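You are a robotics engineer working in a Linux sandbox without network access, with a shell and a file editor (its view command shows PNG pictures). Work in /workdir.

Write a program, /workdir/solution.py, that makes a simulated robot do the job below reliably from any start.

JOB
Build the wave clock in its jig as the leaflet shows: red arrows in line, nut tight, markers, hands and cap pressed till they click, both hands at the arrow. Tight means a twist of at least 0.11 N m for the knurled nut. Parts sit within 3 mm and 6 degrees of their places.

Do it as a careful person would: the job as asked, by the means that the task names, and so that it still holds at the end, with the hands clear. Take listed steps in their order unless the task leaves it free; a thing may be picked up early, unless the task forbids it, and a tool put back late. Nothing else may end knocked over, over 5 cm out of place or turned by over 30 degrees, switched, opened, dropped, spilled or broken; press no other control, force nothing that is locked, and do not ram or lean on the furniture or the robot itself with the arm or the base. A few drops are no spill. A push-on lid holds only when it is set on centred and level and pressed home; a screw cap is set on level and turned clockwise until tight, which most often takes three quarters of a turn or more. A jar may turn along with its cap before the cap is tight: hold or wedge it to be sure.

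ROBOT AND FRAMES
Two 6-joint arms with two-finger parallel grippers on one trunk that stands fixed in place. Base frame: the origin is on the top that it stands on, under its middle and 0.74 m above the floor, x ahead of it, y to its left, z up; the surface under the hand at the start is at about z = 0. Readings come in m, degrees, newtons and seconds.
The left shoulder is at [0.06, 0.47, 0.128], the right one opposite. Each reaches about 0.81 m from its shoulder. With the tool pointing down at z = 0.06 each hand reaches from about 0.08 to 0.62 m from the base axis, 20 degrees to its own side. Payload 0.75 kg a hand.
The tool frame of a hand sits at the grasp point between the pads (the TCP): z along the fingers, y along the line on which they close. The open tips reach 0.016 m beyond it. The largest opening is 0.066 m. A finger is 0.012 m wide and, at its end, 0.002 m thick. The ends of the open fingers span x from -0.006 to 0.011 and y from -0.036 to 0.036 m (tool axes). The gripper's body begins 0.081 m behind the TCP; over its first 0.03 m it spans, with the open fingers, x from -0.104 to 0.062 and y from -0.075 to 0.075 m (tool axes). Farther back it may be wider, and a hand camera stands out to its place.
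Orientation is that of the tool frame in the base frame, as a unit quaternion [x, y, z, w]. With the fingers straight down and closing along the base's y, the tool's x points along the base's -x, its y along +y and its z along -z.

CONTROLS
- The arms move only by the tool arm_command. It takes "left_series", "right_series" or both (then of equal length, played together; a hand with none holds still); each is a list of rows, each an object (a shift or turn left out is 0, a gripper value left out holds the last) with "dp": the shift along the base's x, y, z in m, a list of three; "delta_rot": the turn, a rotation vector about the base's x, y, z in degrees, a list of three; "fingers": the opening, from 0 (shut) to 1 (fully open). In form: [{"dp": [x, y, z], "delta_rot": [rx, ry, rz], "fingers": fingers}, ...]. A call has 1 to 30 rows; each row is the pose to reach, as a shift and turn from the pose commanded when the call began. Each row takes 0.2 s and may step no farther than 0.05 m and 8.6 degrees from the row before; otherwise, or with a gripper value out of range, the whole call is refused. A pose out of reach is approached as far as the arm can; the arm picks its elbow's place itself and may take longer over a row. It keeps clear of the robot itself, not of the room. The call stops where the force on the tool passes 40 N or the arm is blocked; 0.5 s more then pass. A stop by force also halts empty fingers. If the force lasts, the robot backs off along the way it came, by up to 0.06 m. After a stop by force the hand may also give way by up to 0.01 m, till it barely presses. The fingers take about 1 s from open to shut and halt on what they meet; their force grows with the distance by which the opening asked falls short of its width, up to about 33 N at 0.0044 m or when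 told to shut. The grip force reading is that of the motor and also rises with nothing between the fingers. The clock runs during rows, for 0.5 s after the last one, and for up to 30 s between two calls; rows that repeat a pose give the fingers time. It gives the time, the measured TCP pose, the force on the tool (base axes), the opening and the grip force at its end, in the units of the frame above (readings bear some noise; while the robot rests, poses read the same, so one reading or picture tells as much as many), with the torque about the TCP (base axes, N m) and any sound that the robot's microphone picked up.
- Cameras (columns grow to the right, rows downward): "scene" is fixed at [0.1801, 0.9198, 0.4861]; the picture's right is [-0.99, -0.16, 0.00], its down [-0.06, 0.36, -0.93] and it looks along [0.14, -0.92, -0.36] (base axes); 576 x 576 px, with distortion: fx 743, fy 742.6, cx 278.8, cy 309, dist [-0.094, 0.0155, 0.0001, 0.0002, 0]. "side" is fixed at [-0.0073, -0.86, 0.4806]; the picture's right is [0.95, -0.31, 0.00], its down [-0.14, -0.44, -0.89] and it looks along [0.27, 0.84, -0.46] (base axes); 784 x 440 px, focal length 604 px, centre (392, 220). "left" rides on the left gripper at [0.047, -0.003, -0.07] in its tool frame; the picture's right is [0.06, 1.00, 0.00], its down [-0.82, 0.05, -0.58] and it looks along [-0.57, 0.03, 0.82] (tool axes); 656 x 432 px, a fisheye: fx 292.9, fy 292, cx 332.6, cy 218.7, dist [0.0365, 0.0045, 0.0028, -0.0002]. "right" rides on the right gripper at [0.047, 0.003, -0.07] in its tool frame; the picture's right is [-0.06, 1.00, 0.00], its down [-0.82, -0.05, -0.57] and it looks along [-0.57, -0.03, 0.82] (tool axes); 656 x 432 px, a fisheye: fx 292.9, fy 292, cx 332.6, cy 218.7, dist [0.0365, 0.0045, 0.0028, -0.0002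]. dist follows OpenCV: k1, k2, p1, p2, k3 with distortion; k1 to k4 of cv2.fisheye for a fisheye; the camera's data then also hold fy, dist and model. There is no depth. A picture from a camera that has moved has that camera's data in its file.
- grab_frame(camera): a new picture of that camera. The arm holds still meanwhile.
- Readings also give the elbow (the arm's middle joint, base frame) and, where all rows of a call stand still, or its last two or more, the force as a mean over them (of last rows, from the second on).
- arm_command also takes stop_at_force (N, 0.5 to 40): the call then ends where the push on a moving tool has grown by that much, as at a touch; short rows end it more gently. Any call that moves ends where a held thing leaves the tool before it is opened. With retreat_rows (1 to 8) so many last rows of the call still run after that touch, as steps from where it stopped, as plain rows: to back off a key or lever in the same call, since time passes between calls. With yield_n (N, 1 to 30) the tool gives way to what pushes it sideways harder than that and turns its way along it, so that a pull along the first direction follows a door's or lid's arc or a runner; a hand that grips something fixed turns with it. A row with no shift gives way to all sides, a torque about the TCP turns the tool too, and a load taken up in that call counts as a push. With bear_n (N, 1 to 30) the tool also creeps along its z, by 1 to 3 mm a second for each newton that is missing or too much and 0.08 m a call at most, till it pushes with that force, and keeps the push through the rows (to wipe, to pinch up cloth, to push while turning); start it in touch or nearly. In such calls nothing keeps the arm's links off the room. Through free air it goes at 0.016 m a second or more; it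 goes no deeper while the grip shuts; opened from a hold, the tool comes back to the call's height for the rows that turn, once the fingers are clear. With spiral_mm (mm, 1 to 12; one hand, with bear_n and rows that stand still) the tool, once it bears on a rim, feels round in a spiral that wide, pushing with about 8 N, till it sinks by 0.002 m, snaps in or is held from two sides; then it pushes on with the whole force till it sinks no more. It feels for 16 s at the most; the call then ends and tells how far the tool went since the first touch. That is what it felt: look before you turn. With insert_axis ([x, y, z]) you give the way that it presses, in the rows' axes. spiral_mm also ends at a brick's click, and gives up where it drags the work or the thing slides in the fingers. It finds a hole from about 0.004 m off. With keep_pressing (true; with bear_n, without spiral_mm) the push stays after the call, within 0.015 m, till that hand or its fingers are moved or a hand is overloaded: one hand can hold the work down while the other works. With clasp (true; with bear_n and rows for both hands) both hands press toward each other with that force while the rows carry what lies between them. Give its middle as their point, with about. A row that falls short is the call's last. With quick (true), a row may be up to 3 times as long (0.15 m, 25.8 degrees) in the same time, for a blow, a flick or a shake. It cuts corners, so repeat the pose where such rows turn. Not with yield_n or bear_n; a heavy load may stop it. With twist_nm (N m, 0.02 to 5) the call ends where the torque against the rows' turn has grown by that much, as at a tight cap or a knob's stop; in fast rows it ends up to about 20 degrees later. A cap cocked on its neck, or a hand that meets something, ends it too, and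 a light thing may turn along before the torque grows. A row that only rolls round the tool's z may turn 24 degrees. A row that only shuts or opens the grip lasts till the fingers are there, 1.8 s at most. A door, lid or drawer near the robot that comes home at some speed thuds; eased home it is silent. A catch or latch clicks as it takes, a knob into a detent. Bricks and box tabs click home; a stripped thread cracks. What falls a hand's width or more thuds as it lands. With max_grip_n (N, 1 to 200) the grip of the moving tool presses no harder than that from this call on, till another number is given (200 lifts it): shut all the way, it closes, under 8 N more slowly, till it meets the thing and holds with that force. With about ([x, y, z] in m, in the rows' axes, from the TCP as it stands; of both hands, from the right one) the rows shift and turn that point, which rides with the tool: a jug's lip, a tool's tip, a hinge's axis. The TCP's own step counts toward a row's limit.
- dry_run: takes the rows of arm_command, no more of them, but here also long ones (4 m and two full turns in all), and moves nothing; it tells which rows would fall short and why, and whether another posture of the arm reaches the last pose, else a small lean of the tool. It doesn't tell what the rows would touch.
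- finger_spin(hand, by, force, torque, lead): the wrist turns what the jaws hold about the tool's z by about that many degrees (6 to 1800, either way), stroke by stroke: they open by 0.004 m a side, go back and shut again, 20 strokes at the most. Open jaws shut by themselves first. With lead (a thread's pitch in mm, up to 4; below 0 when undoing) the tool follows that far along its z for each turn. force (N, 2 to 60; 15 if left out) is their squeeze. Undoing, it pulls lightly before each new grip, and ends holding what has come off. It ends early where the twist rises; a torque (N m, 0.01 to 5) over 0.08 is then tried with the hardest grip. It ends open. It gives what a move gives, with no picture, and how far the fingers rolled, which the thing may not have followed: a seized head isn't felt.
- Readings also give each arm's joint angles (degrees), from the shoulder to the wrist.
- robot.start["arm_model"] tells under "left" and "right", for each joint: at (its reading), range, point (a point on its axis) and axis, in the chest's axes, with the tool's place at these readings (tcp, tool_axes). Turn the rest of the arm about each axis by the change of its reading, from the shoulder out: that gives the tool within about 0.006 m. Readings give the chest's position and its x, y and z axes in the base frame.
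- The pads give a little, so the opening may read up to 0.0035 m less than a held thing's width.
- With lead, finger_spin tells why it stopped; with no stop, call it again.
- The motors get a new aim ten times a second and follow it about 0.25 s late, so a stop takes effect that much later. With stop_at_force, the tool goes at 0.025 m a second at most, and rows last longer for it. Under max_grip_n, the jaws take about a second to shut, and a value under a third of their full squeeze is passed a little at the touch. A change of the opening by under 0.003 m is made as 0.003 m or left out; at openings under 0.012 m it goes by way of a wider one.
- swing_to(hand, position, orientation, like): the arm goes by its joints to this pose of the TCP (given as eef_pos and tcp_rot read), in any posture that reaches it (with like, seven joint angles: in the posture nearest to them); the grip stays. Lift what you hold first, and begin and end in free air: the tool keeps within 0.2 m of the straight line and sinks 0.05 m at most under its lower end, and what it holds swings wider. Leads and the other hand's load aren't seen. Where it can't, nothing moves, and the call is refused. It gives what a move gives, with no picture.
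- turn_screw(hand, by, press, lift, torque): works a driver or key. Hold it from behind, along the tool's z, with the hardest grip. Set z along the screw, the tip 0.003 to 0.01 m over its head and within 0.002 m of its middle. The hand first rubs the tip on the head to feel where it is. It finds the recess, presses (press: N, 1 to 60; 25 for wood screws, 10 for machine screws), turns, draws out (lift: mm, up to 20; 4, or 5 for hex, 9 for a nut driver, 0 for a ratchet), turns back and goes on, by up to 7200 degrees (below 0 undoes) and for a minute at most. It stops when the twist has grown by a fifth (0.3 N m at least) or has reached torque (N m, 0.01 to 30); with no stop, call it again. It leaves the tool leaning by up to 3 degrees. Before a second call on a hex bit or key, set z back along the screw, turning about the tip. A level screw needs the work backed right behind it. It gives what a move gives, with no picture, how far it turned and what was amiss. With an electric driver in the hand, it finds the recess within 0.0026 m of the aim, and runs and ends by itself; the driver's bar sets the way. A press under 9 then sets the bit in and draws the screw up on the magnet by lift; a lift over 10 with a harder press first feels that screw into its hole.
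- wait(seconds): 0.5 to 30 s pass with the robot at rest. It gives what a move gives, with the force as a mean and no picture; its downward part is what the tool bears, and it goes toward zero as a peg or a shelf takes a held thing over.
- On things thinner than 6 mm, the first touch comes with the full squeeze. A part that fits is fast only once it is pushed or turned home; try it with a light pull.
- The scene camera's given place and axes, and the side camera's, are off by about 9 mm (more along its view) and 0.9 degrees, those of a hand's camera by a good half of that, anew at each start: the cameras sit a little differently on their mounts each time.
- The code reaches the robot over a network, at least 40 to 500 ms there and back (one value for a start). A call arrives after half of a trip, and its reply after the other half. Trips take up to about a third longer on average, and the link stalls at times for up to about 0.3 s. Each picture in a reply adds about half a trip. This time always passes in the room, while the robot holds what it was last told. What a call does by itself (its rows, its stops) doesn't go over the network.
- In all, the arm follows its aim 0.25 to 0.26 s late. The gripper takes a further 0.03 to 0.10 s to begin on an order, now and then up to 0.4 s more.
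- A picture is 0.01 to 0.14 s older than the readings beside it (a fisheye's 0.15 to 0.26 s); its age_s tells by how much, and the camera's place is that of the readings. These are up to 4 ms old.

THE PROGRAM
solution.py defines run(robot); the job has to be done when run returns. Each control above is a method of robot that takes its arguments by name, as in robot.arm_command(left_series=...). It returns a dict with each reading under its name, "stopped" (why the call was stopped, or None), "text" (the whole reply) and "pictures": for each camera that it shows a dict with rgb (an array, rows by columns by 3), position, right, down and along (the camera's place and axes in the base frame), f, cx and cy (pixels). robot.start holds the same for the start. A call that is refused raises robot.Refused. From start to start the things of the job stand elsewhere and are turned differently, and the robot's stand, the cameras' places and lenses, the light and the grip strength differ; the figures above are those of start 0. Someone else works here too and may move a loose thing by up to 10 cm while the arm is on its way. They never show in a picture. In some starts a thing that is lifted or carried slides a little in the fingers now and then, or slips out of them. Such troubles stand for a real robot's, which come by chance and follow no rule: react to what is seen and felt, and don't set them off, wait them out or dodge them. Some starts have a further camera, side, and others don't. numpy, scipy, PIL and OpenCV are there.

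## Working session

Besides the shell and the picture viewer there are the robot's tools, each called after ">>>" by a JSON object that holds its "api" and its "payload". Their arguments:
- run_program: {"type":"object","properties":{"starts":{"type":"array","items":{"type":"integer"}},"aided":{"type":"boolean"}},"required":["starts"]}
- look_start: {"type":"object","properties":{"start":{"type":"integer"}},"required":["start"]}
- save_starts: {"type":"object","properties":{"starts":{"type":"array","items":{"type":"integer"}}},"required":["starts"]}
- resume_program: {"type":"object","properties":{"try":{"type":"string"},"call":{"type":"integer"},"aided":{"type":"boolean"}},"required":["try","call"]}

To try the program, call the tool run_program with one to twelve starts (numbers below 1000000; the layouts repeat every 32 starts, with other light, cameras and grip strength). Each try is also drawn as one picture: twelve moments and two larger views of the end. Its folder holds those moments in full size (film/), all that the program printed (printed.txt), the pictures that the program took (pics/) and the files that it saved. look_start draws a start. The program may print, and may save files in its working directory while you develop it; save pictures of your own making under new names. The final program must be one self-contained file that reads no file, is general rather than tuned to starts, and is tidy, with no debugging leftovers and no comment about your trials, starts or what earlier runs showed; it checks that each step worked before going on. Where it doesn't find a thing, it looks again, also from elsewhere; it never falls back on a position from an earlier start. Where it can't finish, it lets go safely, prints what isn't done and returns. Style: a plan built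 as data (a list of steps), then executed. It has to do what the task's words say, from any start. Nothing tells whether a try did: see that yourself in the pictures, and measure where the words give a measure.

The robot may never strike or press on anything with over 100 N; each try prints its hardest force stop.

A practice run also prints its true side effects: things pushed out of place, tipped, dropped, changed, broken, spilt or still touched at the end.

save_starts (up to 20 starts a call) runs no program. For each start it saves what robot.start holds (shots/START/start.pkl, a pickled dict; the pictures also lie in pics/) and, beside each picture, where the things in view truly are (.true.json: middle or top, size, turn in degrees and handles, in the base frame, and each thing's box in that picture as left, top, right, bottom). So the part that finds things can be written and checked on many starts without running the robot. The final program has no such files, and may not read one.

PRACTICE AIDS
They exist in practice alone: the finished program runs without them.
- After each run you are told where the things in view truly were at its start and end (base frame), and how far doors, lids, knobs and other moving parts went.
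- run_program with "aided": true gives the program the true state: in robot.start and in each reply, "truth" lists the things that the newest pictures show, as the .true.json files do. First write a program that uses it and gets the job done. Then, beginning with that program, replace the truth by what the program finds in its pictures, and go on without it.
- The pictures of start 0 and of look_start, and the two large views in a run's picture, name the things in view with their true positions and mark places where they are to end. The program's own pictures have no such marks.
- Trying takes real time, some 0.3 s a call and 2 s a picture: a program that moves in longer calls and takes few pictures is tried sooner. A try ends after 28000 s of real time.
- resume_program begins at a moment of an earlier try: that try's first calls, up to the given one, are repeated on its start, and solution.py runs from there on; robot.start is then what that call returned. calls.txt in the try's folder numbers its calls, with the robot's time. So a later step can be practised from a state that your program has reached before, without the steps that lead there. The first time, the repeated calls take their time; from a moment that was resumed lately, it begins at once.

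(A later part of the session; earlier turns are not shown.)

```bash
cd /workdir; cat src/j_handling.py
```

```text
# ---------------------------------------------------------------- taking and carrying parts

DEPTHS = (0.006, 0.0045, 0.0035, 0.0025, 0.0015, 0.0005, -0.0005)
SPINS = [level([0, 0, 0], yaw) for yaw in range(0, 360, 15)]


def hold(kind, pitch, depth, yaw=0.0):
    """A part's pose in the tool's frame when the fingertips reach depth beyond its middle."""
    R = attitude(yaw, pitch)
    return Pose(Z * kind.height / 2 - R @ [PAD_MIDDLE, 0, TIP - depth], R).inverse()


def spun(kind, pose):
    """The poses that are all the same to a part."""
    return [pose] if kind in POINTED else [pose @ spin for spin in SPINS]


def opening_for(kind):
    return min(FULL_OPENING, kind.width + 0.013)


def strain(arm, tool, most_lean=46.0):
    """How awkward a pose near a surface is for an arm; infinite if it will not do."""
    lean = np.degrees(np.arccos(np.clip(-tool.R[2, 2], -1, 1)))
    q = arm.joints(tool) if lean < most_lean and abs(tool.R[2, 1]) < 0.12 else None
    if not in_range(q) or q[2] < 42:
        return np.inf
    return (lean / 20) ** 2 + (max(0, 68 - q[2]) / 14) ** 2 + (q[3] / 60) ** 2 + (max(0, 40 - abs(q[4])) / 12) ** 2 + (q[5] / 100) ** 2


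@dataclass
class Load:
    """What a hand holds: the part, its pose in the tool's frame, and its goal in the frame of the place named base."""
    part: Part
    held: Pose
    base: str
    goal: Pose
    final: bool = True

    def points(self):
        return self.held(np.vstack([solid[::len(solid) // 16 + 1] for solid in self.part.kind.solids]))


class Handler(Stock):
    """Takes parts from wherever they lie and brings them to where they are wanted."""

    def fits_in(self, tool, opening, solids, ease):
        """Whether the hand stays 1 mm above the solids, and by ease more clear of their sides."""
        points = hand_points(opening)
        return gap(solids, tool.shifted(Z * ease)(points), 0.04 * (TIP - points[:, 2])) > ease + 0.0009

    def deepest_grips(self, arm, ranked, grip, solids, ease):
        """For each depth of grip, the least awkward of the ranked poses of a part at which the hand fits in."""
        kind, best = grip.args[0], {}
        for cost, pose in ranked:
            if self.headroom(arm, pose @ grip(0.003).inverse()) < 0.012:
                continue
            for depth in DEPTHS[::-1]:
                if depth not in best:
                    if not self.fits_in(pose @ grip(depth).inverse(), opening_for(kind), solids, ease):
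                        break
                    best[depth] = cost, pose
            if len(best) == len(DEPTHS) or (best and cost > min(best.values(), key=lambda pair: pair[0])[0] + 1.5):
                break
        return best

    def plan_move(self, part, base, goals, final=True):
        """The arm, its pose at the part and the load with which a loose part is best taken to one of the goals; None if there is no way."""
        kind, place = part.kind, self.places[base]
        solids, options = self.solids([part]) + part.solids()[1:], []
        yaws = range(0, 360, 90 if kind is MOVEMENT else 15 if kind in POINTED else 360)
        for arm, pitch, yaw in itertools.product(self.arms.values(), range(-180, 180, 5), yaws):
            tool, ends = hold(kind, pitch, 0.003, yaw).inverse(), []
            for poses, most_lean in ((spun(kind, part.pose), 46), ((place @ goal for goal in goals), 31 if final else 46)):
                costs = ((strain(arm, pose @ tool, most_lean) + (min(pose.tilt, 30) / 12) ** 2, pose) for pose in poses)
                ends.append(sorted((pair for pair in costs if pair[0] < np.inf), key=lambda pair: pair[0]))
                if not ends[-1]:
                    break
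            else:
                options.append((ends[0][0][0] + ends[1][0][0], arm, partial(hold, kind, pitch, yaw=yaw), ends))
        options.sort(key=lambda option: option[0])
        for ease in (0.003, 0.0007):
            best = (np.inf, None)
            for bound, arm, grip, (sources, targets) in options:
                if bound >= best[0] or (best[1] and bound > options[0][0] + 4):
                    break
                takes = self.deepest_grips(arm, sources, grip, solids, ease)
                for depth, (cost, goal) in (self.deepest_grips(arm, targets, grip, solids, ease) if takes else {}).items():
                    cost += takes[depth][0] + (DEPTHS[0] - depth) / 0.0012 if depth in takes else np.inf
                    if cost < best[0]:
                        best = cost, (arm, takes[depth][1] @ grip(depth).inverse(), Load(part, grip(depth), base, place.inverse() @ goal, final))
            if best[1]:
                return best[1]
        return None

    def nearest_arm(self, point):
        return min(self.arms.values(), key=lambda arm: norm(point - SHOULDER[arm.side]) - 0.1 * (arm is self.right))

    def close_views(self, point, distance=0.15, arm=None):
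        return list(self.looks(arm or self.nearest_arm(point), point, distance, 2, CLOSE_VIEWS))

    def inspect(self, part):
        """Looks closely at a loose part and at what lies round it; tells whether it is still there."""
        middle = part.middle
        pictures = self.close_views(middle, 0.19 if part.kind in POINTED else 0.15)
        for name in BOARDS:
            if self.on_board(name, middle):
                self.refit(name, pictures)
        self.take_stock(pictures, middle, 0.055)
        return part in self.parts

    def locate(self, kind, near):
        """A loose part of this kind, freshly inspected; the bench is searched if none is known."""
        for _ in range(KIT[kind] + 2):
            if not self.loose(kind):
                self.survey([kind])
            if not self.loose(kind):
                break
            part = min(self.loose(kind), key=lambda part: norm(part.middle - near))
            if self.inspect(part):
                return part
        raise Setback(f'no {kind.name} was found')

    def refit(self, name, pictures):
        """Checks a landmark's place against pictures, and looks for it anew if it is no longer there."""
        if name not in SHAPES:
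            return
        old, shape = self.places[name], SHAPES[name]
        if name == 'dial':
            markers = [part.pose.p for part in self.parts if part.kind.peg]
            shape = partial(shape, hours=[h for h in HOURS if all(norm(old(dial_hole(h)) - p) > 0.012 for p in markers)], centre=False)
        fit = fit_shape(shape, old, (2, 2, 0.3, 0.1, 0.1, 1.5), list(map(self.view, pictures)))
        if fit.support > 0.35 and fit.count > 25:
            self.shift(name, level([*fit.pose.p[:2], old.p[2]], fit.pose.yaw))

    def shift(self, name, pose):
        """Puts a landmark, and what it carries, at a new pose."""
        change, self.places[name] = pose @ self.places[name].inverse(), pose
        if name == self.clock_base:
            for part in self.parts:
                part.pose = change @ part.pose if part.fitted else part.pose

    def take(self, arm, tool, load):
        """Picks up a part with the tool at the given pose, as corrected by a last look."""
        part, kind = load.part, load.part.kind
        self.travel(arm, tool.shifted(Z * 0.02), opening=opening_for(kind), rest=2)
        swivel = 2 if kind in POINTED or 10 < part.pose.tilt < 170 else 0.01
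        fit = fit_part(kind, part.pose, (2, 2, 0.01, 0.01, 0.01, swivel), [self.view(arm.look())], 0.003)
        if fit.support < 0.35:
            raise Setback(f'the {kind.name} is no longer where it was seen')
        tool, part.pose = fit.pose @ part.pose.inverse() @ tool, fit.pose
        arm.settle(tool.shifted(Z * 0.02), 0.001, 0.002)
        arm.go(tool, step=0.007)
        arm.settle(tool, 0.001, 0.0008, 3)
        arm.fingers(0, 6, max_grip_n=6 if kind is RUBBER else 200)
        if not -0.004 < arm.width - kind.width < 0.002:
            self.let_go(arm)
            raise Setback(f'the {kind.name} was not gripped')
        load.held.p += (arm.pose.inverse() @ tool @ load.held).p * [1, 0, 1] - load.held.p * [1, 0, 1]
        self.parts.remove(part)
        arm.load = load
        arm.go(tool.shifted(Z * 0.02), step=0.008)

    def let_go(self, arm, rise=0.025):
        """Opens the fingers, a little at first, and lifts them clear."""
        width = arm.load.part.kind.width if arm.load else arm.width
        arm.fingers(min(FULL_OPENING, width + 0.003), 2)
        arm.fingers(min(FULL_OPENING, width + 0.011), 2)
        arm.load = None
        arm.go(arm.pose.shifted(Z * rise), step=0.009, free=False)

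    def measure_load(self, arm, picture):
        """Finds how the part sits between the fingers; it may have slid down."""
        load, kind = arm.load, arm.load.part.kind
        if arm.width < kind.width - 0.005:
            arm.load = None
            raise Setback(f'the {kind.name} has slipped out of the fingers')
        up = unit(load.held.R[:, 2] * [1, 0, 1])
        frame = Pose(load.held.p, np.column_stack([np.cross(Y, up), Y, up]))
        views = [(picture, self.cal.camera(picture).at(frame.inverse() @ self.cal.mount(arm.side)))]
        start, down = frame.inverse() @ load.held, -(arm.pose.R @ frame.R)[2]
        sigma = (0.4, 0.3, 4, 0.3, 0.4 if kind is MOVEMENT else 1.5, 3 if kind in (HOUR, MINUTE) else 0.3)
        fits = [fit_part(kind, start.shifted(down * slide), sigma, views, 0.003) for slide in (0, 0.0035, 0.007)]
        fit = max(fits, key=lambda fit: fit.count * fit.support)
        if fit.support > 0.4:
            load.held = frame @ fit.pose

    def aim(self, arm):
        """The tool pose that puts the load at its goal."""
        return self.places[arm.load.base] @ arm.load.goal @ arm.load.held.inverse()

    def deliver(self, arm, above):
        """Brings the load over its goal, where both are measured once more; gives the tool pose that puts it there."""
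        self.travel(arm, self.aim(arm).shifted(Z * above), rest=2)
        picture = arm.look()
        self.measure_load(arm, picture)
        self.refit(arm.load.base, [picture])
        return self.aim(arm)

    def set_down(self, arm):
        """Leaves the load at its goal as a loose part."""
        part, tool = arm.load.part, self.deliver(arm, 0.02)
        arm.settle(tool.shifted(Z * 0.007), 0.0007 if arm.load.base == 'rack' else 0.003, 0.0015)
        arm.go(tool, step=0.003, free=False)
        if arm.pose.p[2] - tool.p[2] > 0.001:
            arm.go(tool.shifted(-Z * 0.001), free=False)
        part.pose = arm.pose @ arm.load.held
        self.let_go(arm)
        self.parts.append(part)

    def free_spots(self, without):
        """Bare places on the table that both arms reach."""
        spots = np.array([[x, y, 0] for x in np.arange(0.04, 0.46, 0.015) for y in np.arange(-0.24, 0.25, 0.015)])
        solids = self.solids([without])[1:] + self.tall_solids() + [pillar(self.places['jig'].p, 2 * DIAL_RADIUS + 0.02, 0.06), pillar([0, 0, 0], 0.17, 1)]
        room = np.min([solid.distance(spots + Z * 0.004) for solid in solids], axis=0)
        merit = 4 * np.minimum(room, 0.045) - np.maximum(0.55, np.max([norm((spots - SHOULDER[side])[:, :2]) for side in SIDES], axis=0))
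        for _ in range(3):
            spot = spots[merit.argmax()]
            merit[norm(spots - spot) < 0.04] = -9
            yield spot

    def staging_goals(self, part):
        """Where a part can be put so that it is easier to fit: upright in the rack, upright on the table, or on its side."""
        kind, rack = part.kind, self.places['rack']
        if kind is SMALL and (part.pose.tilt > 10 or norm((part.middle - self.places['jig'].p)[:2]) < JIG_RADIUS + 0.04):
            markers = np.array([other.middle for other in self.parts])
            holes = sorted(RACK_HOLES, key=lambda hole: -min(0.06, norm(markers - rack(hole)).min()))[:3]
            leans = [Pose(Z * 0.0018).turned(Y * lean, -Z * 0.002) for lean in (0, -10, 10, -18, 18, -24, 24)]
            yield 'rack', [Pose(hole) @ spin @ lean for hole in holes if norm(markers - rack(hole)).min() > 0.02 for spin in SPINS for lean in leans]
        for spot in self.free_spots(part):
            yield 'table', [level(spot + Z * (kind.peg + 0.0003)) @ spin for spin in SPINS]
        for spot in self.free_spots(part) if kind.peg else ():
            yield 'table', [kind.resting(spot + Z * 0.001, spin.R @ turn(Y * tilt)) for spin in SPINS for tilt in (44, -44, 90, -90, 108, -108)]

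    def restage(self, part):
        for base, goals in self.staging_goals(part):
            move = self.plan_move(part, base, goals, final=False)
            if move:
                self.take(*move)
                return self.set_down(move[0])
        raise Setback(f'the {part.kind.name} lies where no hand can take it')

    def fetch(self, kind, base, goal):
        """The arm that holds a part of this kind such that it can be brought to the goal."""
        for arm in self.arms.values():
            if arm.load and arm.load.final:
                return arm
            if arm.load:
                self.set_down(arm)
        part = self.locate(kind, self.places[base](goal.p))
        for _ in range(4):
            move = self.plan_move(part, base, spun(kind, goal))
            if move:
                self.take(*move)
                return move[0]
            self.restage(part)
            part = self.locate(kind, part.middle)
        raise Setback(f'no hand can bring the {kind.name} to its place')

    def tips_on(self, point, opening, without=()):
        """The arm and the tool pose with which the fingertips best rest on a point from above."""
        solids, options = self.solids(without), []
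        for arm, pitch, yaw in itertools.product(self.arms.values(), range(0, 31, 6), range(0, 360, 15)):
            R = attitude(yaw, pitch)
            tool = Pose(point - R @ [0.0086 if pitch else 0.0036, 0, TIP], R)
            options.append((strain(arm, tool) + norm(arm.pose.p - tool.p) * 10 + norm(turn_of(arm.pose.R @ R.T)) / 40, arm, tool))
        for cost, arm, tool in sorted(options, key=lambda option: option[0]):
            if cost < np.inf and self.fits_in(tool.shifted(Z * 0.002), opening, solids, 0) and self.headroom(arm, tool) > 0.012:
                return arm, tool
        raise Setback(f'no hand can press on {point.round(3)}')

    @property
    def snapped(self):
        return self.clicks[-1:] == [True]

    def bear(self, arm, tool, at, forces):
        """Pushes down with one force after the other, until something snaps home."""
        for force in forces:
            arm.push(tool, force * np.array([0.5, 0.7, 0.85, 1, 1, 1]), at)
            LOG(f'push{force}', arm, tool)
            if self.snapped or arm.cut_short:
                return

    def press(self, point, opening, forces, above=0.012, without=()):
        """Presses down on a point with the fingertips; gives how much higher they came to rest."""
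        arm, tool = self.tips_on(point, opening, without)
        over, at = tool.shifted(Z * above), tool.inverse()(point)
        if norm(arm.pose.p - over.p) < 0.03 and norm(turn_of(arm.pose.R @ over.R.T)) < 10:
            arm.go(over, step=0.015)
        else:
            self.travel(arm, over)
        arm.fingers(opening, 4, max_grip_n=200)
        arm.settle(over, 0.001, 0.003)
        arm.go(tool.shifted(Z * 0.001), step=0.006, free=False)
        self.bear(arm, tool, at, forces)
        height = arm.pose.p[2] - tool.p[2]
        arm.push(tool, (4, 0), at)
        arm.go(over, step=0.01, free=False)
        return height
```

```bash
cd /workdir; cat src/e_arm.py src/f_parts.py src/g_room.py
```

```text
# ---------------------------------------------------------------- moving an arm

FULL_OPENING, TIP, PAD_MIDDLE = 0.066, 0.0156, 0.0033
PINCH = np.array([PAD_MIDDLE, 0, TIP])
STIFFNESS = np.array([43, 265, 227, 78, 74, 10.4])
JOINT_RANGE = np.array([[-170, 170], [-95, 68], [20, 172], [-165, 165], [-100, 121], [-168, 168]])


class Setback(Exception):
    """A step did not work out; it may be tried again."""


def in_range(q):
    return q is not None and bool(np.all((q > JOINT_RANGE[:, 0]) & (q < JOINT_RANGE[:, 1]))) and abs(q[4]) > 10


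def joint_lag(side, q):
    """How far the joints trail their command: by weight, and by friction in either direction."""
    tool, points, axes = forward(side, q)
    weights = ((1, 0.35 * points[1] + 0.65 * points[2], 7.8), (2, (points[2] + points[3]) / 2, 7.8), (5, tool([0, 0, -0.12]), 7.4))
    load = sum((np.cross(at - points, -Z * weight) * axes).sum(1) * (np.arange(6) <= last) for last, at, weight in weights)
    return -load * [0, 0.146, 0.146, 0.8, 0.3, 0], np.array([0.1, 0.3, 0.19, 0.15, 0.22, 0.2]) + np.abs(load) * [0, 0.053, 0.05, 0.1, 0, 0]


def eased(count):
    """Fractions of a way that takes about count steps, slow at both ends."""
    speeds = np.ones(1) if count <= 1 else np.r_[0.45, np.ones(int(np.ceil(count - 1))), 0.5, 0.2]
    return np.cumsum(speeds) / speeds.sum()


class Arm:
    """One arm. Its poses are true ones: the calibration and the joints' lag are allowed for."""

    def __init__(self, robot, side, cal, clicks):
        self.robot, self.side, self.cal, self.clicks, self.load = robot, side, cal, clicks, None
        self.read(robot.start)
        self.command = forward(side, self.q)[0].shifted(Z * 0.0053).turned(Y * -0.87)
        self.doubt = 1.0

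    def read(self, reply):
        self.reply = reply
        self.width, self.force = reply[self.side + '_grip_width'], np.array(reply[self.side + '_contact_force'])
        told = Pose(reply[self.side + '_eef_pos'], Rotation.from_quat(reply[self.side + '_tcp_rot']).as_matrix())
        q = np.delete(np.array(reply[self.side + '_joint angles'], float), 2)
        tool, points, axes = forward(self.side, q)
        J = np.vstack([np.eye(6) / 0.04, np.radians(np.cross(axes, tool.p - points)).T / 0.00008, axes.T / 0.04])
        self.q = q + np.linalg.lstsq(J, np.r_[np.zeros(6), (told.p - tool.p) / 0.00008, turn_of(told.R @ tool.R.T) / 0.04], rcond=None)[0]

    @property
    def pose(self):
        return self.cal.tool(self.side, self.q)

    def joints(self, pose):
        return self.cal.joints(self.side, pose, self.q[4] > 0)

    def reaches(self, pose):
        return in_range(self.joints(pose))

    def way(self, start, goal, step=0.036):
        """Poses along the straight line; the wrist turns as its joints allow. None if some are out of reach."""
        first, last = self.joints(start), self.joints(goal)
        if first is None or not in_range(last):
            return None
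        swing = np.abs(last - first)[3:].max()
        poses = [start.towards(goal, part) for part in eased(max(norm(goal.p - start.p) / step, norm(turn_of(goal.R @ start.R.T)) / 6.5))]
        if swing > 60 or not all(map(self.reaches, poses[2:])):
            parts = eased(max(norm(goal.p - start.p) / step, swing / 6.5))
            poses = [Pose(start.p + part * (goal.p - start.p), self.cal.tool(self.side, first + part * (last - first)).R) for part in parts]
        return poses if all(map(self.reaches, poses[2:])) else None

    def within_limits(self, commands):
        """The commands, with more put in wherever a step would be too long for one row."""
        pieces = (int(max(norm(b.p - a.p) / 0.049, norm(turn_of(b.R @ a.R.T)) / 8.4)) + 1 for a, b in zip([self.command] + commands, commands))
        return [a.towards(b, (k + 1) / count) for a, b, count in zip([self.command] + commands, commands, pieces) for k in range(count)]

    def send(self, commands, opening=None, **options):
        rows = [{'dp': (c.p - self.command.p).tolist(), 'delta_rot': turn_of(c.R @ self.command.R.T).tolist()} for c in self.within_limits(commands)]
        if opening is not None:
            rows = [dict(row, fingers=float(np.clip(opening / FULL_OPENING, 0, 1))) for row in rows]
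        self.command = commands[-1]
        self.note(self.robot.arm_command(**{self.side + '_series': rows}, **options), 'bear_n' in options)

    def note(self, reply, adrift=False):
        """Takes in a reply. After a call that steered itself, the commanded pose is guessed and then learnt anew."""
        self.read(reply)
        self.listen(reply)
        self.cut_short = bool(reply['stopped']) or 'out of reach' in reply['text']
        if adrift or self.cut_short:
            self.command, self.doubt = forward(self.side, self.q + joint_lag(self.side, self.q)[0])[0], 1.0

    def listen(self, reply):
        """Notes each snap of a part going home as True, and each pop of one coming out as False."""
        self.clicks += [sound == 'snap' for line in re.findall('heard:.*', reply['text']) for sound in re.findall('snap|pop', line)]

    def commands_for(self, poses):
        """The commands that take the tool through these poses, and the one that then holds it still."""
        commands, before, way = [], self.q, np.zeros(6)
        for pose in poses:
            q = self.joints(pose)
            if q is None:
                raise Setback(f'the {self.side} arm cannot reach {pose.p.round(3)}')
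            moving = np.abs(q - before) > [0.025, 0.04, 0.04, 0.08, 0.08, 0.15]
            way, before = np.where(moving, np.sign(q - before), way), np.where(moving, q, before)
            sag, friction = joint_lag(self.side, q)
            commands.append(forward(self.side, q + sag + way * friction)[0])
        return commands, forward(self.side, q + sag + 0.3 * way * friction)[0]

    def follow(self, poses, opening=None, rest=1, free=True, **options):
        """Moves through the poses. A move through free air also corrects the idea of the commanded pose."""
        commands, holding = self.commands_for(poses)
        commands = self.within_limits(commands + commands[-1:] * 2 + [holding] * rest)
        for k in range(0, len(commands), 30):
            self.send(commands[k:k + 30], opening, **options)
            if self.cut_short:
                return False
        if free:
            miss = forward(self.side, self.q)[0], forward(self.side, self.joints(poses[-1]))[0]
            self.command = self.command.shifted(self.doubt * (miss[0].p - miss[1].p)).turned(self.doubt * turn_of(miss[0].R @ miss[1].R.T))
            self.doubt = max(0.25, self.doubt * 0.6)
        return True

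    def go(self, *goals, step=0.036, **options):
        ways = [self.way(a, b, step) for a, b in zip((self.pose,) + goals, goals)]
        if None in ways:
            raise Setback(f'the {self.side} arm has no way to {goals[-1].p.round(3)}')
        if not self.follow(sum(ways, []), **options):
            raise Setback(f'the {self.side} arm was stopped: {self.reply["stopped"] or "out of reach"}')

    def settle(self, goal, within=0.0006, height=0.0012, tries=6):
        """Corrects until the tool is within a level distance, and a height, of the goal."""
        for _ in range(tries):
            miss = self.pose.p - goal.p
            if norm(miss[:2]) < within and abs(miss[2]) < height:
                return True
            self.go(goal)
        return False

    def yielding(self, pose, force, at):
        """The pose to aim at so that the tool, kept at this pose by what it touches at the point at, exerts the force."""
        q = self.joints(pose)
        if q is None:
            raise Setback(f'the {self.side} arm cannot reach {pose.p.round(3)}')
        tool, points, axes = forward(self.side, q)
        return self.cal.tool(self.side, q + np.degrees((np.cross(tool(at) - points, force) * axes).sum(1) / STIFFNESS))

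    def push(self, goal, forces, at):
        """Leans down on what the tool touches with one force after the other, such that it does not slide off the goal."""
        aims = [self.joints(self.yielding(goal, -Z * force, at)) for force in forces]
        self.send([forward(self.side, q + joint_lag(self.side, q)[0])[0] for q in aims])

    @property
    def twist(self):
        """The torque against a clockwise turn of the downward hand."""
        return self.reply[self.side + '_ft_torque'][2]

    def fingers(self, opening, rows=3, **options):
        self.send([self.command] * rows, opening, **options)

    def look(self):
        reply = self.robot.grab_frame(camera=self.side)
        self.listen(reply)
        return Picture(self.side, reply['pictures'][self.side], self.width, self.cal, self.q[4] > 0)

    def view_of(self, target, distance, pitch=0.0, roll=0.0, yaw=0.0, off=18.0):
        """The tool pose from which the camera sees a target at a distance, off degrees from the fingers' direction."""
        R = attitude(bearing(target - SHOULDER[self.side]) + yaw, pitch, roll)
        return Pose(target - distance * R @ turn(-Y * off) @ Z - R @ MOUNT[self.side].p, R)


# ---------------------------------------------------------------- the parts' shapes

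def prism(corners, low, high):
    return np.array([[x, y, z] for z in (low, high) for x, y in corners], float) * MM


def drum(diameter, low, high):
    return prism(heading(np.arange(0, 360, 12.0))[:, :2] * diameter / 2, low, high)


@dataclass(eq=False)
class Kind:
    """A sort of part. Its frame has the origin in the middle of the face it rests on when fitted, and z up its axis.

    Its shape is a list of convex solids, of which those from the number in_front on show against the earlier ones.
    """
    name: str
    tone: str
    width: float
    height: float
    solids: list
    peg: float = 0.0
    in_front: int = 0

    def middle(self, pose):
        return pose([0, 0, self.height / 2])

    def resting(self, place, R):
        """The pose, with these axes, in which it rests on a surface with its middle over the place."""
        offset = R @ [0, 0, self.height / 2]
        return Pose([*(place - offset)[:2], place[2] - (np.vstack(self.solids) @ R[2]).min()], R)


def round_part(name, tone, width, height, *more, peg=0.0, bevel=0.0):
    body = np.vstack([drum(width, bevel, height - bevel), drum(width - 2 * bevel, 0, height)]) if bevel else drum(width, 0, height)
    return Kind(name, tone, width * MM, height * MM, [body, *more], peg * MM)


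def blade(length, widest, half_width):
    return prism([(0, -2.8), (widest, -half_width), (length, 0), (widest, half_width), (0, 2.8)], 0.5, 1.5)


BODY = np.vstack([corner + 2.5 * heading(90 * k - np.arange(0, 91, 30.0))[:, :2] for k, corner in enumerate(rectangle(51, 51))])
SHAFT = Kind('shaft', 'gold', 0.008, 0.0545, [drum(8, 16, 32), drum(5, 32, 41.5), drum(3, 41.5, 49.5), drum(1.6, 49.5, 54.5)])
MOVEMENT = Kind('clock movement', 'black', 0.056, 0.016, [np.vstack([prism(BODY, 2, 14), prism(0.96 * BODY, 0.3, 15.7)]), prism([(28, -10), (50, -10), (50, 10), (28, 10)], 1, 2), *SHAFT.solids], in_front=2)
RUBBER = round_part('rubber washer', 'black', 24, 3)
BRASS = round_part('brass washer', 'gold', 20, 2)
NUT = round_part('knurled nut', 'steel', 19.5, 6)
LARGE = round_part('large marker', 'gold', 17.5, 10, drum(7.6, -6, 0), peg=6, bevel=0.5)
SMALL = round_part('small marker', 'black', 13.2, 10, drum(5.8, -6, 0), peg=6, bevel=0.6)
HOUR = round_part('hour hand', 'black', 14, 8, blade(55, 35, 7))
MINUTE = round_part('minute hand', 'black', 14, 8, blade(85, 55, 4.6))
CAP = round_part('red cap', 'red', 12, 8)
KIT = {MOVEMENT: 1, MINUTE: 1, HOUR: 1, RUBBER: 1, BRASS: 1, NUT: 1, CAP: 1, LARGE: 4, SMALL: 8}
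POINTED = (MOVEMENT, HOUR, MINUTE)


def silhouette(kind, pose, camera, spacing=2.0):
    """Points (in the part's frame) along the outline of its convex solids, their pixels, outward normals and solids."""
    hulls, found = [], []
    for number, solid in enumerate(kind.solids):
        pixels = camera.project(pose(solid))
        order = cv2.convexHull(pixels.astype(np.float32), returnPoints=False)[:, 0]
        ring = np.r_[order, order[0]]
        sides = np.diff(pixels[ring], axis=0)
        normals = unit(sides[:, ::-1] * [1, -1])
        normals *= np.sign((normals * (pixels[order] - pixels.mean(0))).sum())
        hulls.append((normals, (normals * pixels[order]).sum(1)))
        way = np.r_[0, np.cumsum(norm(sides))]
        at = (np.arange(int(np.clip(way[-1] / spacing, 8, 160))) + 0.5)
        at *= way[-1] / len(at)
        points = np.column_stack([np.interp(at, way, solid[ring, k]) for k in range(3)])
        found.append((points, normals[np.searchsorted(way, at) - 1], np.full(len(at), number)))
    points, normals, owner = map(np.concatenate, zip(*found))
    pixels, keep = camera.project(pose(points)), np.ones(len(points), bool)
    for number, (outward, limit) in enumerate(hulls):
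        keep &= (owner == number) | ((owner >= kind.in_front) & (number < kind.in_front)) | (((pixels + 1.5 * normals) @ outward.T - limit).max(1) > 0.5)
    return points[keep], pixels[keep], normals[keep], owner[keep]


@dataclass
class Fit:
    """A part's pose as pictures show it: its uncertainty (mm, degrees), and how much of the visible outline agrees."""
    pose: Pose
    sigma: np.ndarray
    support: float
    count: int


def part_edges(kind, pose, picture, camera, reach):
    points, pixels, normals, owner = silhouette(kind, pose, camera)
    shown = sample(picture.layer('clear'), pixels + 2 * normals) > 0.99
    points, pixels, normals, owner = points[shown], pixels[shown], normals[shown], owner[shown]
    dark = (kind.tone == 'black') & ((kind is not MOVEMENT) | (owner == 0))
    offset, good = np.zeros(len(points)), np.zeros(len(points), bool)
    if dark.any():
        offset[dark], rise = strongest_rise(picture.layer('shade' if reach > 2.5 else 'light'), pixels[dark], normals[dark], reach)
        good[dark] = rise > (0.012 if reach > 2.5 else 0.003)
    if not dark.all():
        offset[~dark], rise = strongest_rise(picture.layer('tint'), pixels[~dark], normals[~dark], reach)
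        good[~dark] = rise > 0.008
    return Edges(points[good], (pixels + normals * offset[:, None])[good], normals[good], len(points), max(0.5, reach / 3))


def fit_pose(edges_of, start, sigma, views, reach):
    """Fits a thing's edges to (picture, camera) views. sigma: how far (mm, degrees) it may be from the start pose."""
    x, sigma = np.zeros(6), np.asarray(sigma, float)
    for narrowing in (1, 0.7, 0.45, 0.25, 0, 0):
        pose = start.turned(x[3:]).shifted(x[:3] * MM)
        found = [(camera, edges_of(pose, picture, camera, np.clip(narrowing * reach * camera.focal[0] / norm(camera.p - pose.p), 1.8, 25))) for picture, camera in views]
        for _ in range(3):
            pose, A, b, agree = start.turned(x[3:]).shifted(x[:3] * MM), np.diag(sigma ** -2.0), -x / sigma ** 2, 0
            for camera, edges in found:
                world = pose(edges.points)
                slope = camera.slope(world, edges.normals)
                J = np.c_[slope * MM, np.radians(np.cross(world - pose.p, slope))]
                miss = ((camera.project(world) - edges.pixels) * edges.normals).sum(1)
                weight = 0.3 / (edges.scatter ** 2 + miss ** 2)
                A, b, agree = A + J.T @ (J * weight[:, None]), b - J.T @ (weight * miss), agree + (np.abs(miss) < 0.9).sum()
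            x = x + np.linalg.solve(A, b)
    sought = sum(edges.sought for _, edges in found)
    return Fit(start.turned(x[3:]).shifted(x[:3] * MM), np.sqrt(np.diag(np.linalg.inv(A))), agree / max(sought, 1), int(agree))


def fit_part(kind, start, sigma, views, reach=0.004):
    return fit_pose(partial(part_edges, kind), start, sigma, views, reach)


def fit_shape(shape, start, sigma, views, reach=0.004):
    return fit_pose(partial(shape_edges, shape), start, sigma, views, reach)


# ---------------------------------------------------------------- keeping clear

class Solid:
    """A box or a drum, given by the pose of its foot's middle and its size."""

    def __init__(self, foot, length, breadth, height):
        self.foot, self.round = foot, breadth is None
        self.half = np.array([length, breadth or length, height]) / 2

    def distance(self, points):
        v = np.abs((points - self.foot.p) @ self.foot.R - Z * self.half)
        if self.round:
            v = np.c_[np.hypot(v[:, 0], v[:, 1]), 0 * v[:, 0], v[:, 2]]
        v = v - self.half
        return norm(np.maximum(v, 0)) + np.minimum(v.max(1), 0)


def pillar(foot, diameter, height):
    return Solid(Pose(foot), diameter, None, height)


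def lattice(low, high, spacing):
    """Points on the edges and faces of a box given in millimetres."""
    ticks = [np.linspace(a, b, int(np.ceil((b - a) / spacing)) + 1) for a, b in zip(low, high)]
    points = np.stack(np.meshgrid(*ticks), -1).reshape(-1, 3)
    return points[((points == low) | (points == high)).any(1)]


# Cross-sections of a finger in millimetres: z, then its x range and its y range from the pad's plane.
FINGER_SECTIONS = np.array([[-78, -28, 38, 7, 30], [-58, -28, 38, 7, 30], [-38, -21, 26, 4, 25], [-10.4, -10.8, 13.8, 0, 13.2], [15.6, -1.4, 8.6, 0, 2]])
FINGER_SKIN = np.vstack([lattice([x0, y0, z], [x1, y1, z], 4 + (16 - z) / 5) for z in (15.6, 12, 8, 3, -3, -10, -18, -27, -38, -50, -64)
                         for x0, x1, y0, y1 in [[np.interp(z, FINGER_SECTIONS[:, 0], column) for column in FINGER_SECTIONS.T[1:]]]])
HAND_SKIN = MM * np.vstack([lattice([-20, -75, -105], [30, 75, -78], 18), lattice([-115, -22, -145], [-20, 22, -93], 24), lattice([30, -18, -98], [62, 18, -72], 18)])
TRUNK = [pillar([0, 0, 0], 0.11, 0.07), Solid(Pose([0, 0, 0], turn(-Y * 8)), 0.075, None, 0.9)]
PEDESTALS = [pillar(SHOULDER[side] * [1, 1, 0], diameter, height) for side in SIDES for diameter, height in ((0.21, 0.03), (0.16, 0.16))]


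def hand_points(opening):
    return np.vstack([finger_points(FINGER_SKIN, opening, 1), finger_points(FINGER_SKIN, opening, -1), HAND_SKIN])


def limb_balls(cal, side, q):
    """Centres and radii of balls that cover an arm from above its shoulder to its hand."""
    tool, points, _ = forward(side, q + cal.zeros(side), cal.base(side))
    stretches = ((points[1], points[2], np.linspace(0.6, 1, 4)), (points[2], points[3], np.linspace(0.1, 1, 9)), (points[3], tool.p, np.linspace(0.15, 0.4, 3)))
    centres = np.vstack([a + np.outer(parts, b - a) for a, b, parts in stretches])
    return centres, np.full(len(centres), 0.042)


def gap(solids, points, radii=0.0):
    """The least distance from points, or balls, to the solids."""
    middle = points.mean(0)
    reach, least = norm(points - middle).max() + np.max(radii), 1.0
    for distance, solid in sorted(((solid.distance(middle[None])[0], solid) for solid in solids), key=lambda pair: pair[0]):
        if distance - reach < least:
            least = min(least, (solid.distance(points) - radii).min())
    return least
```

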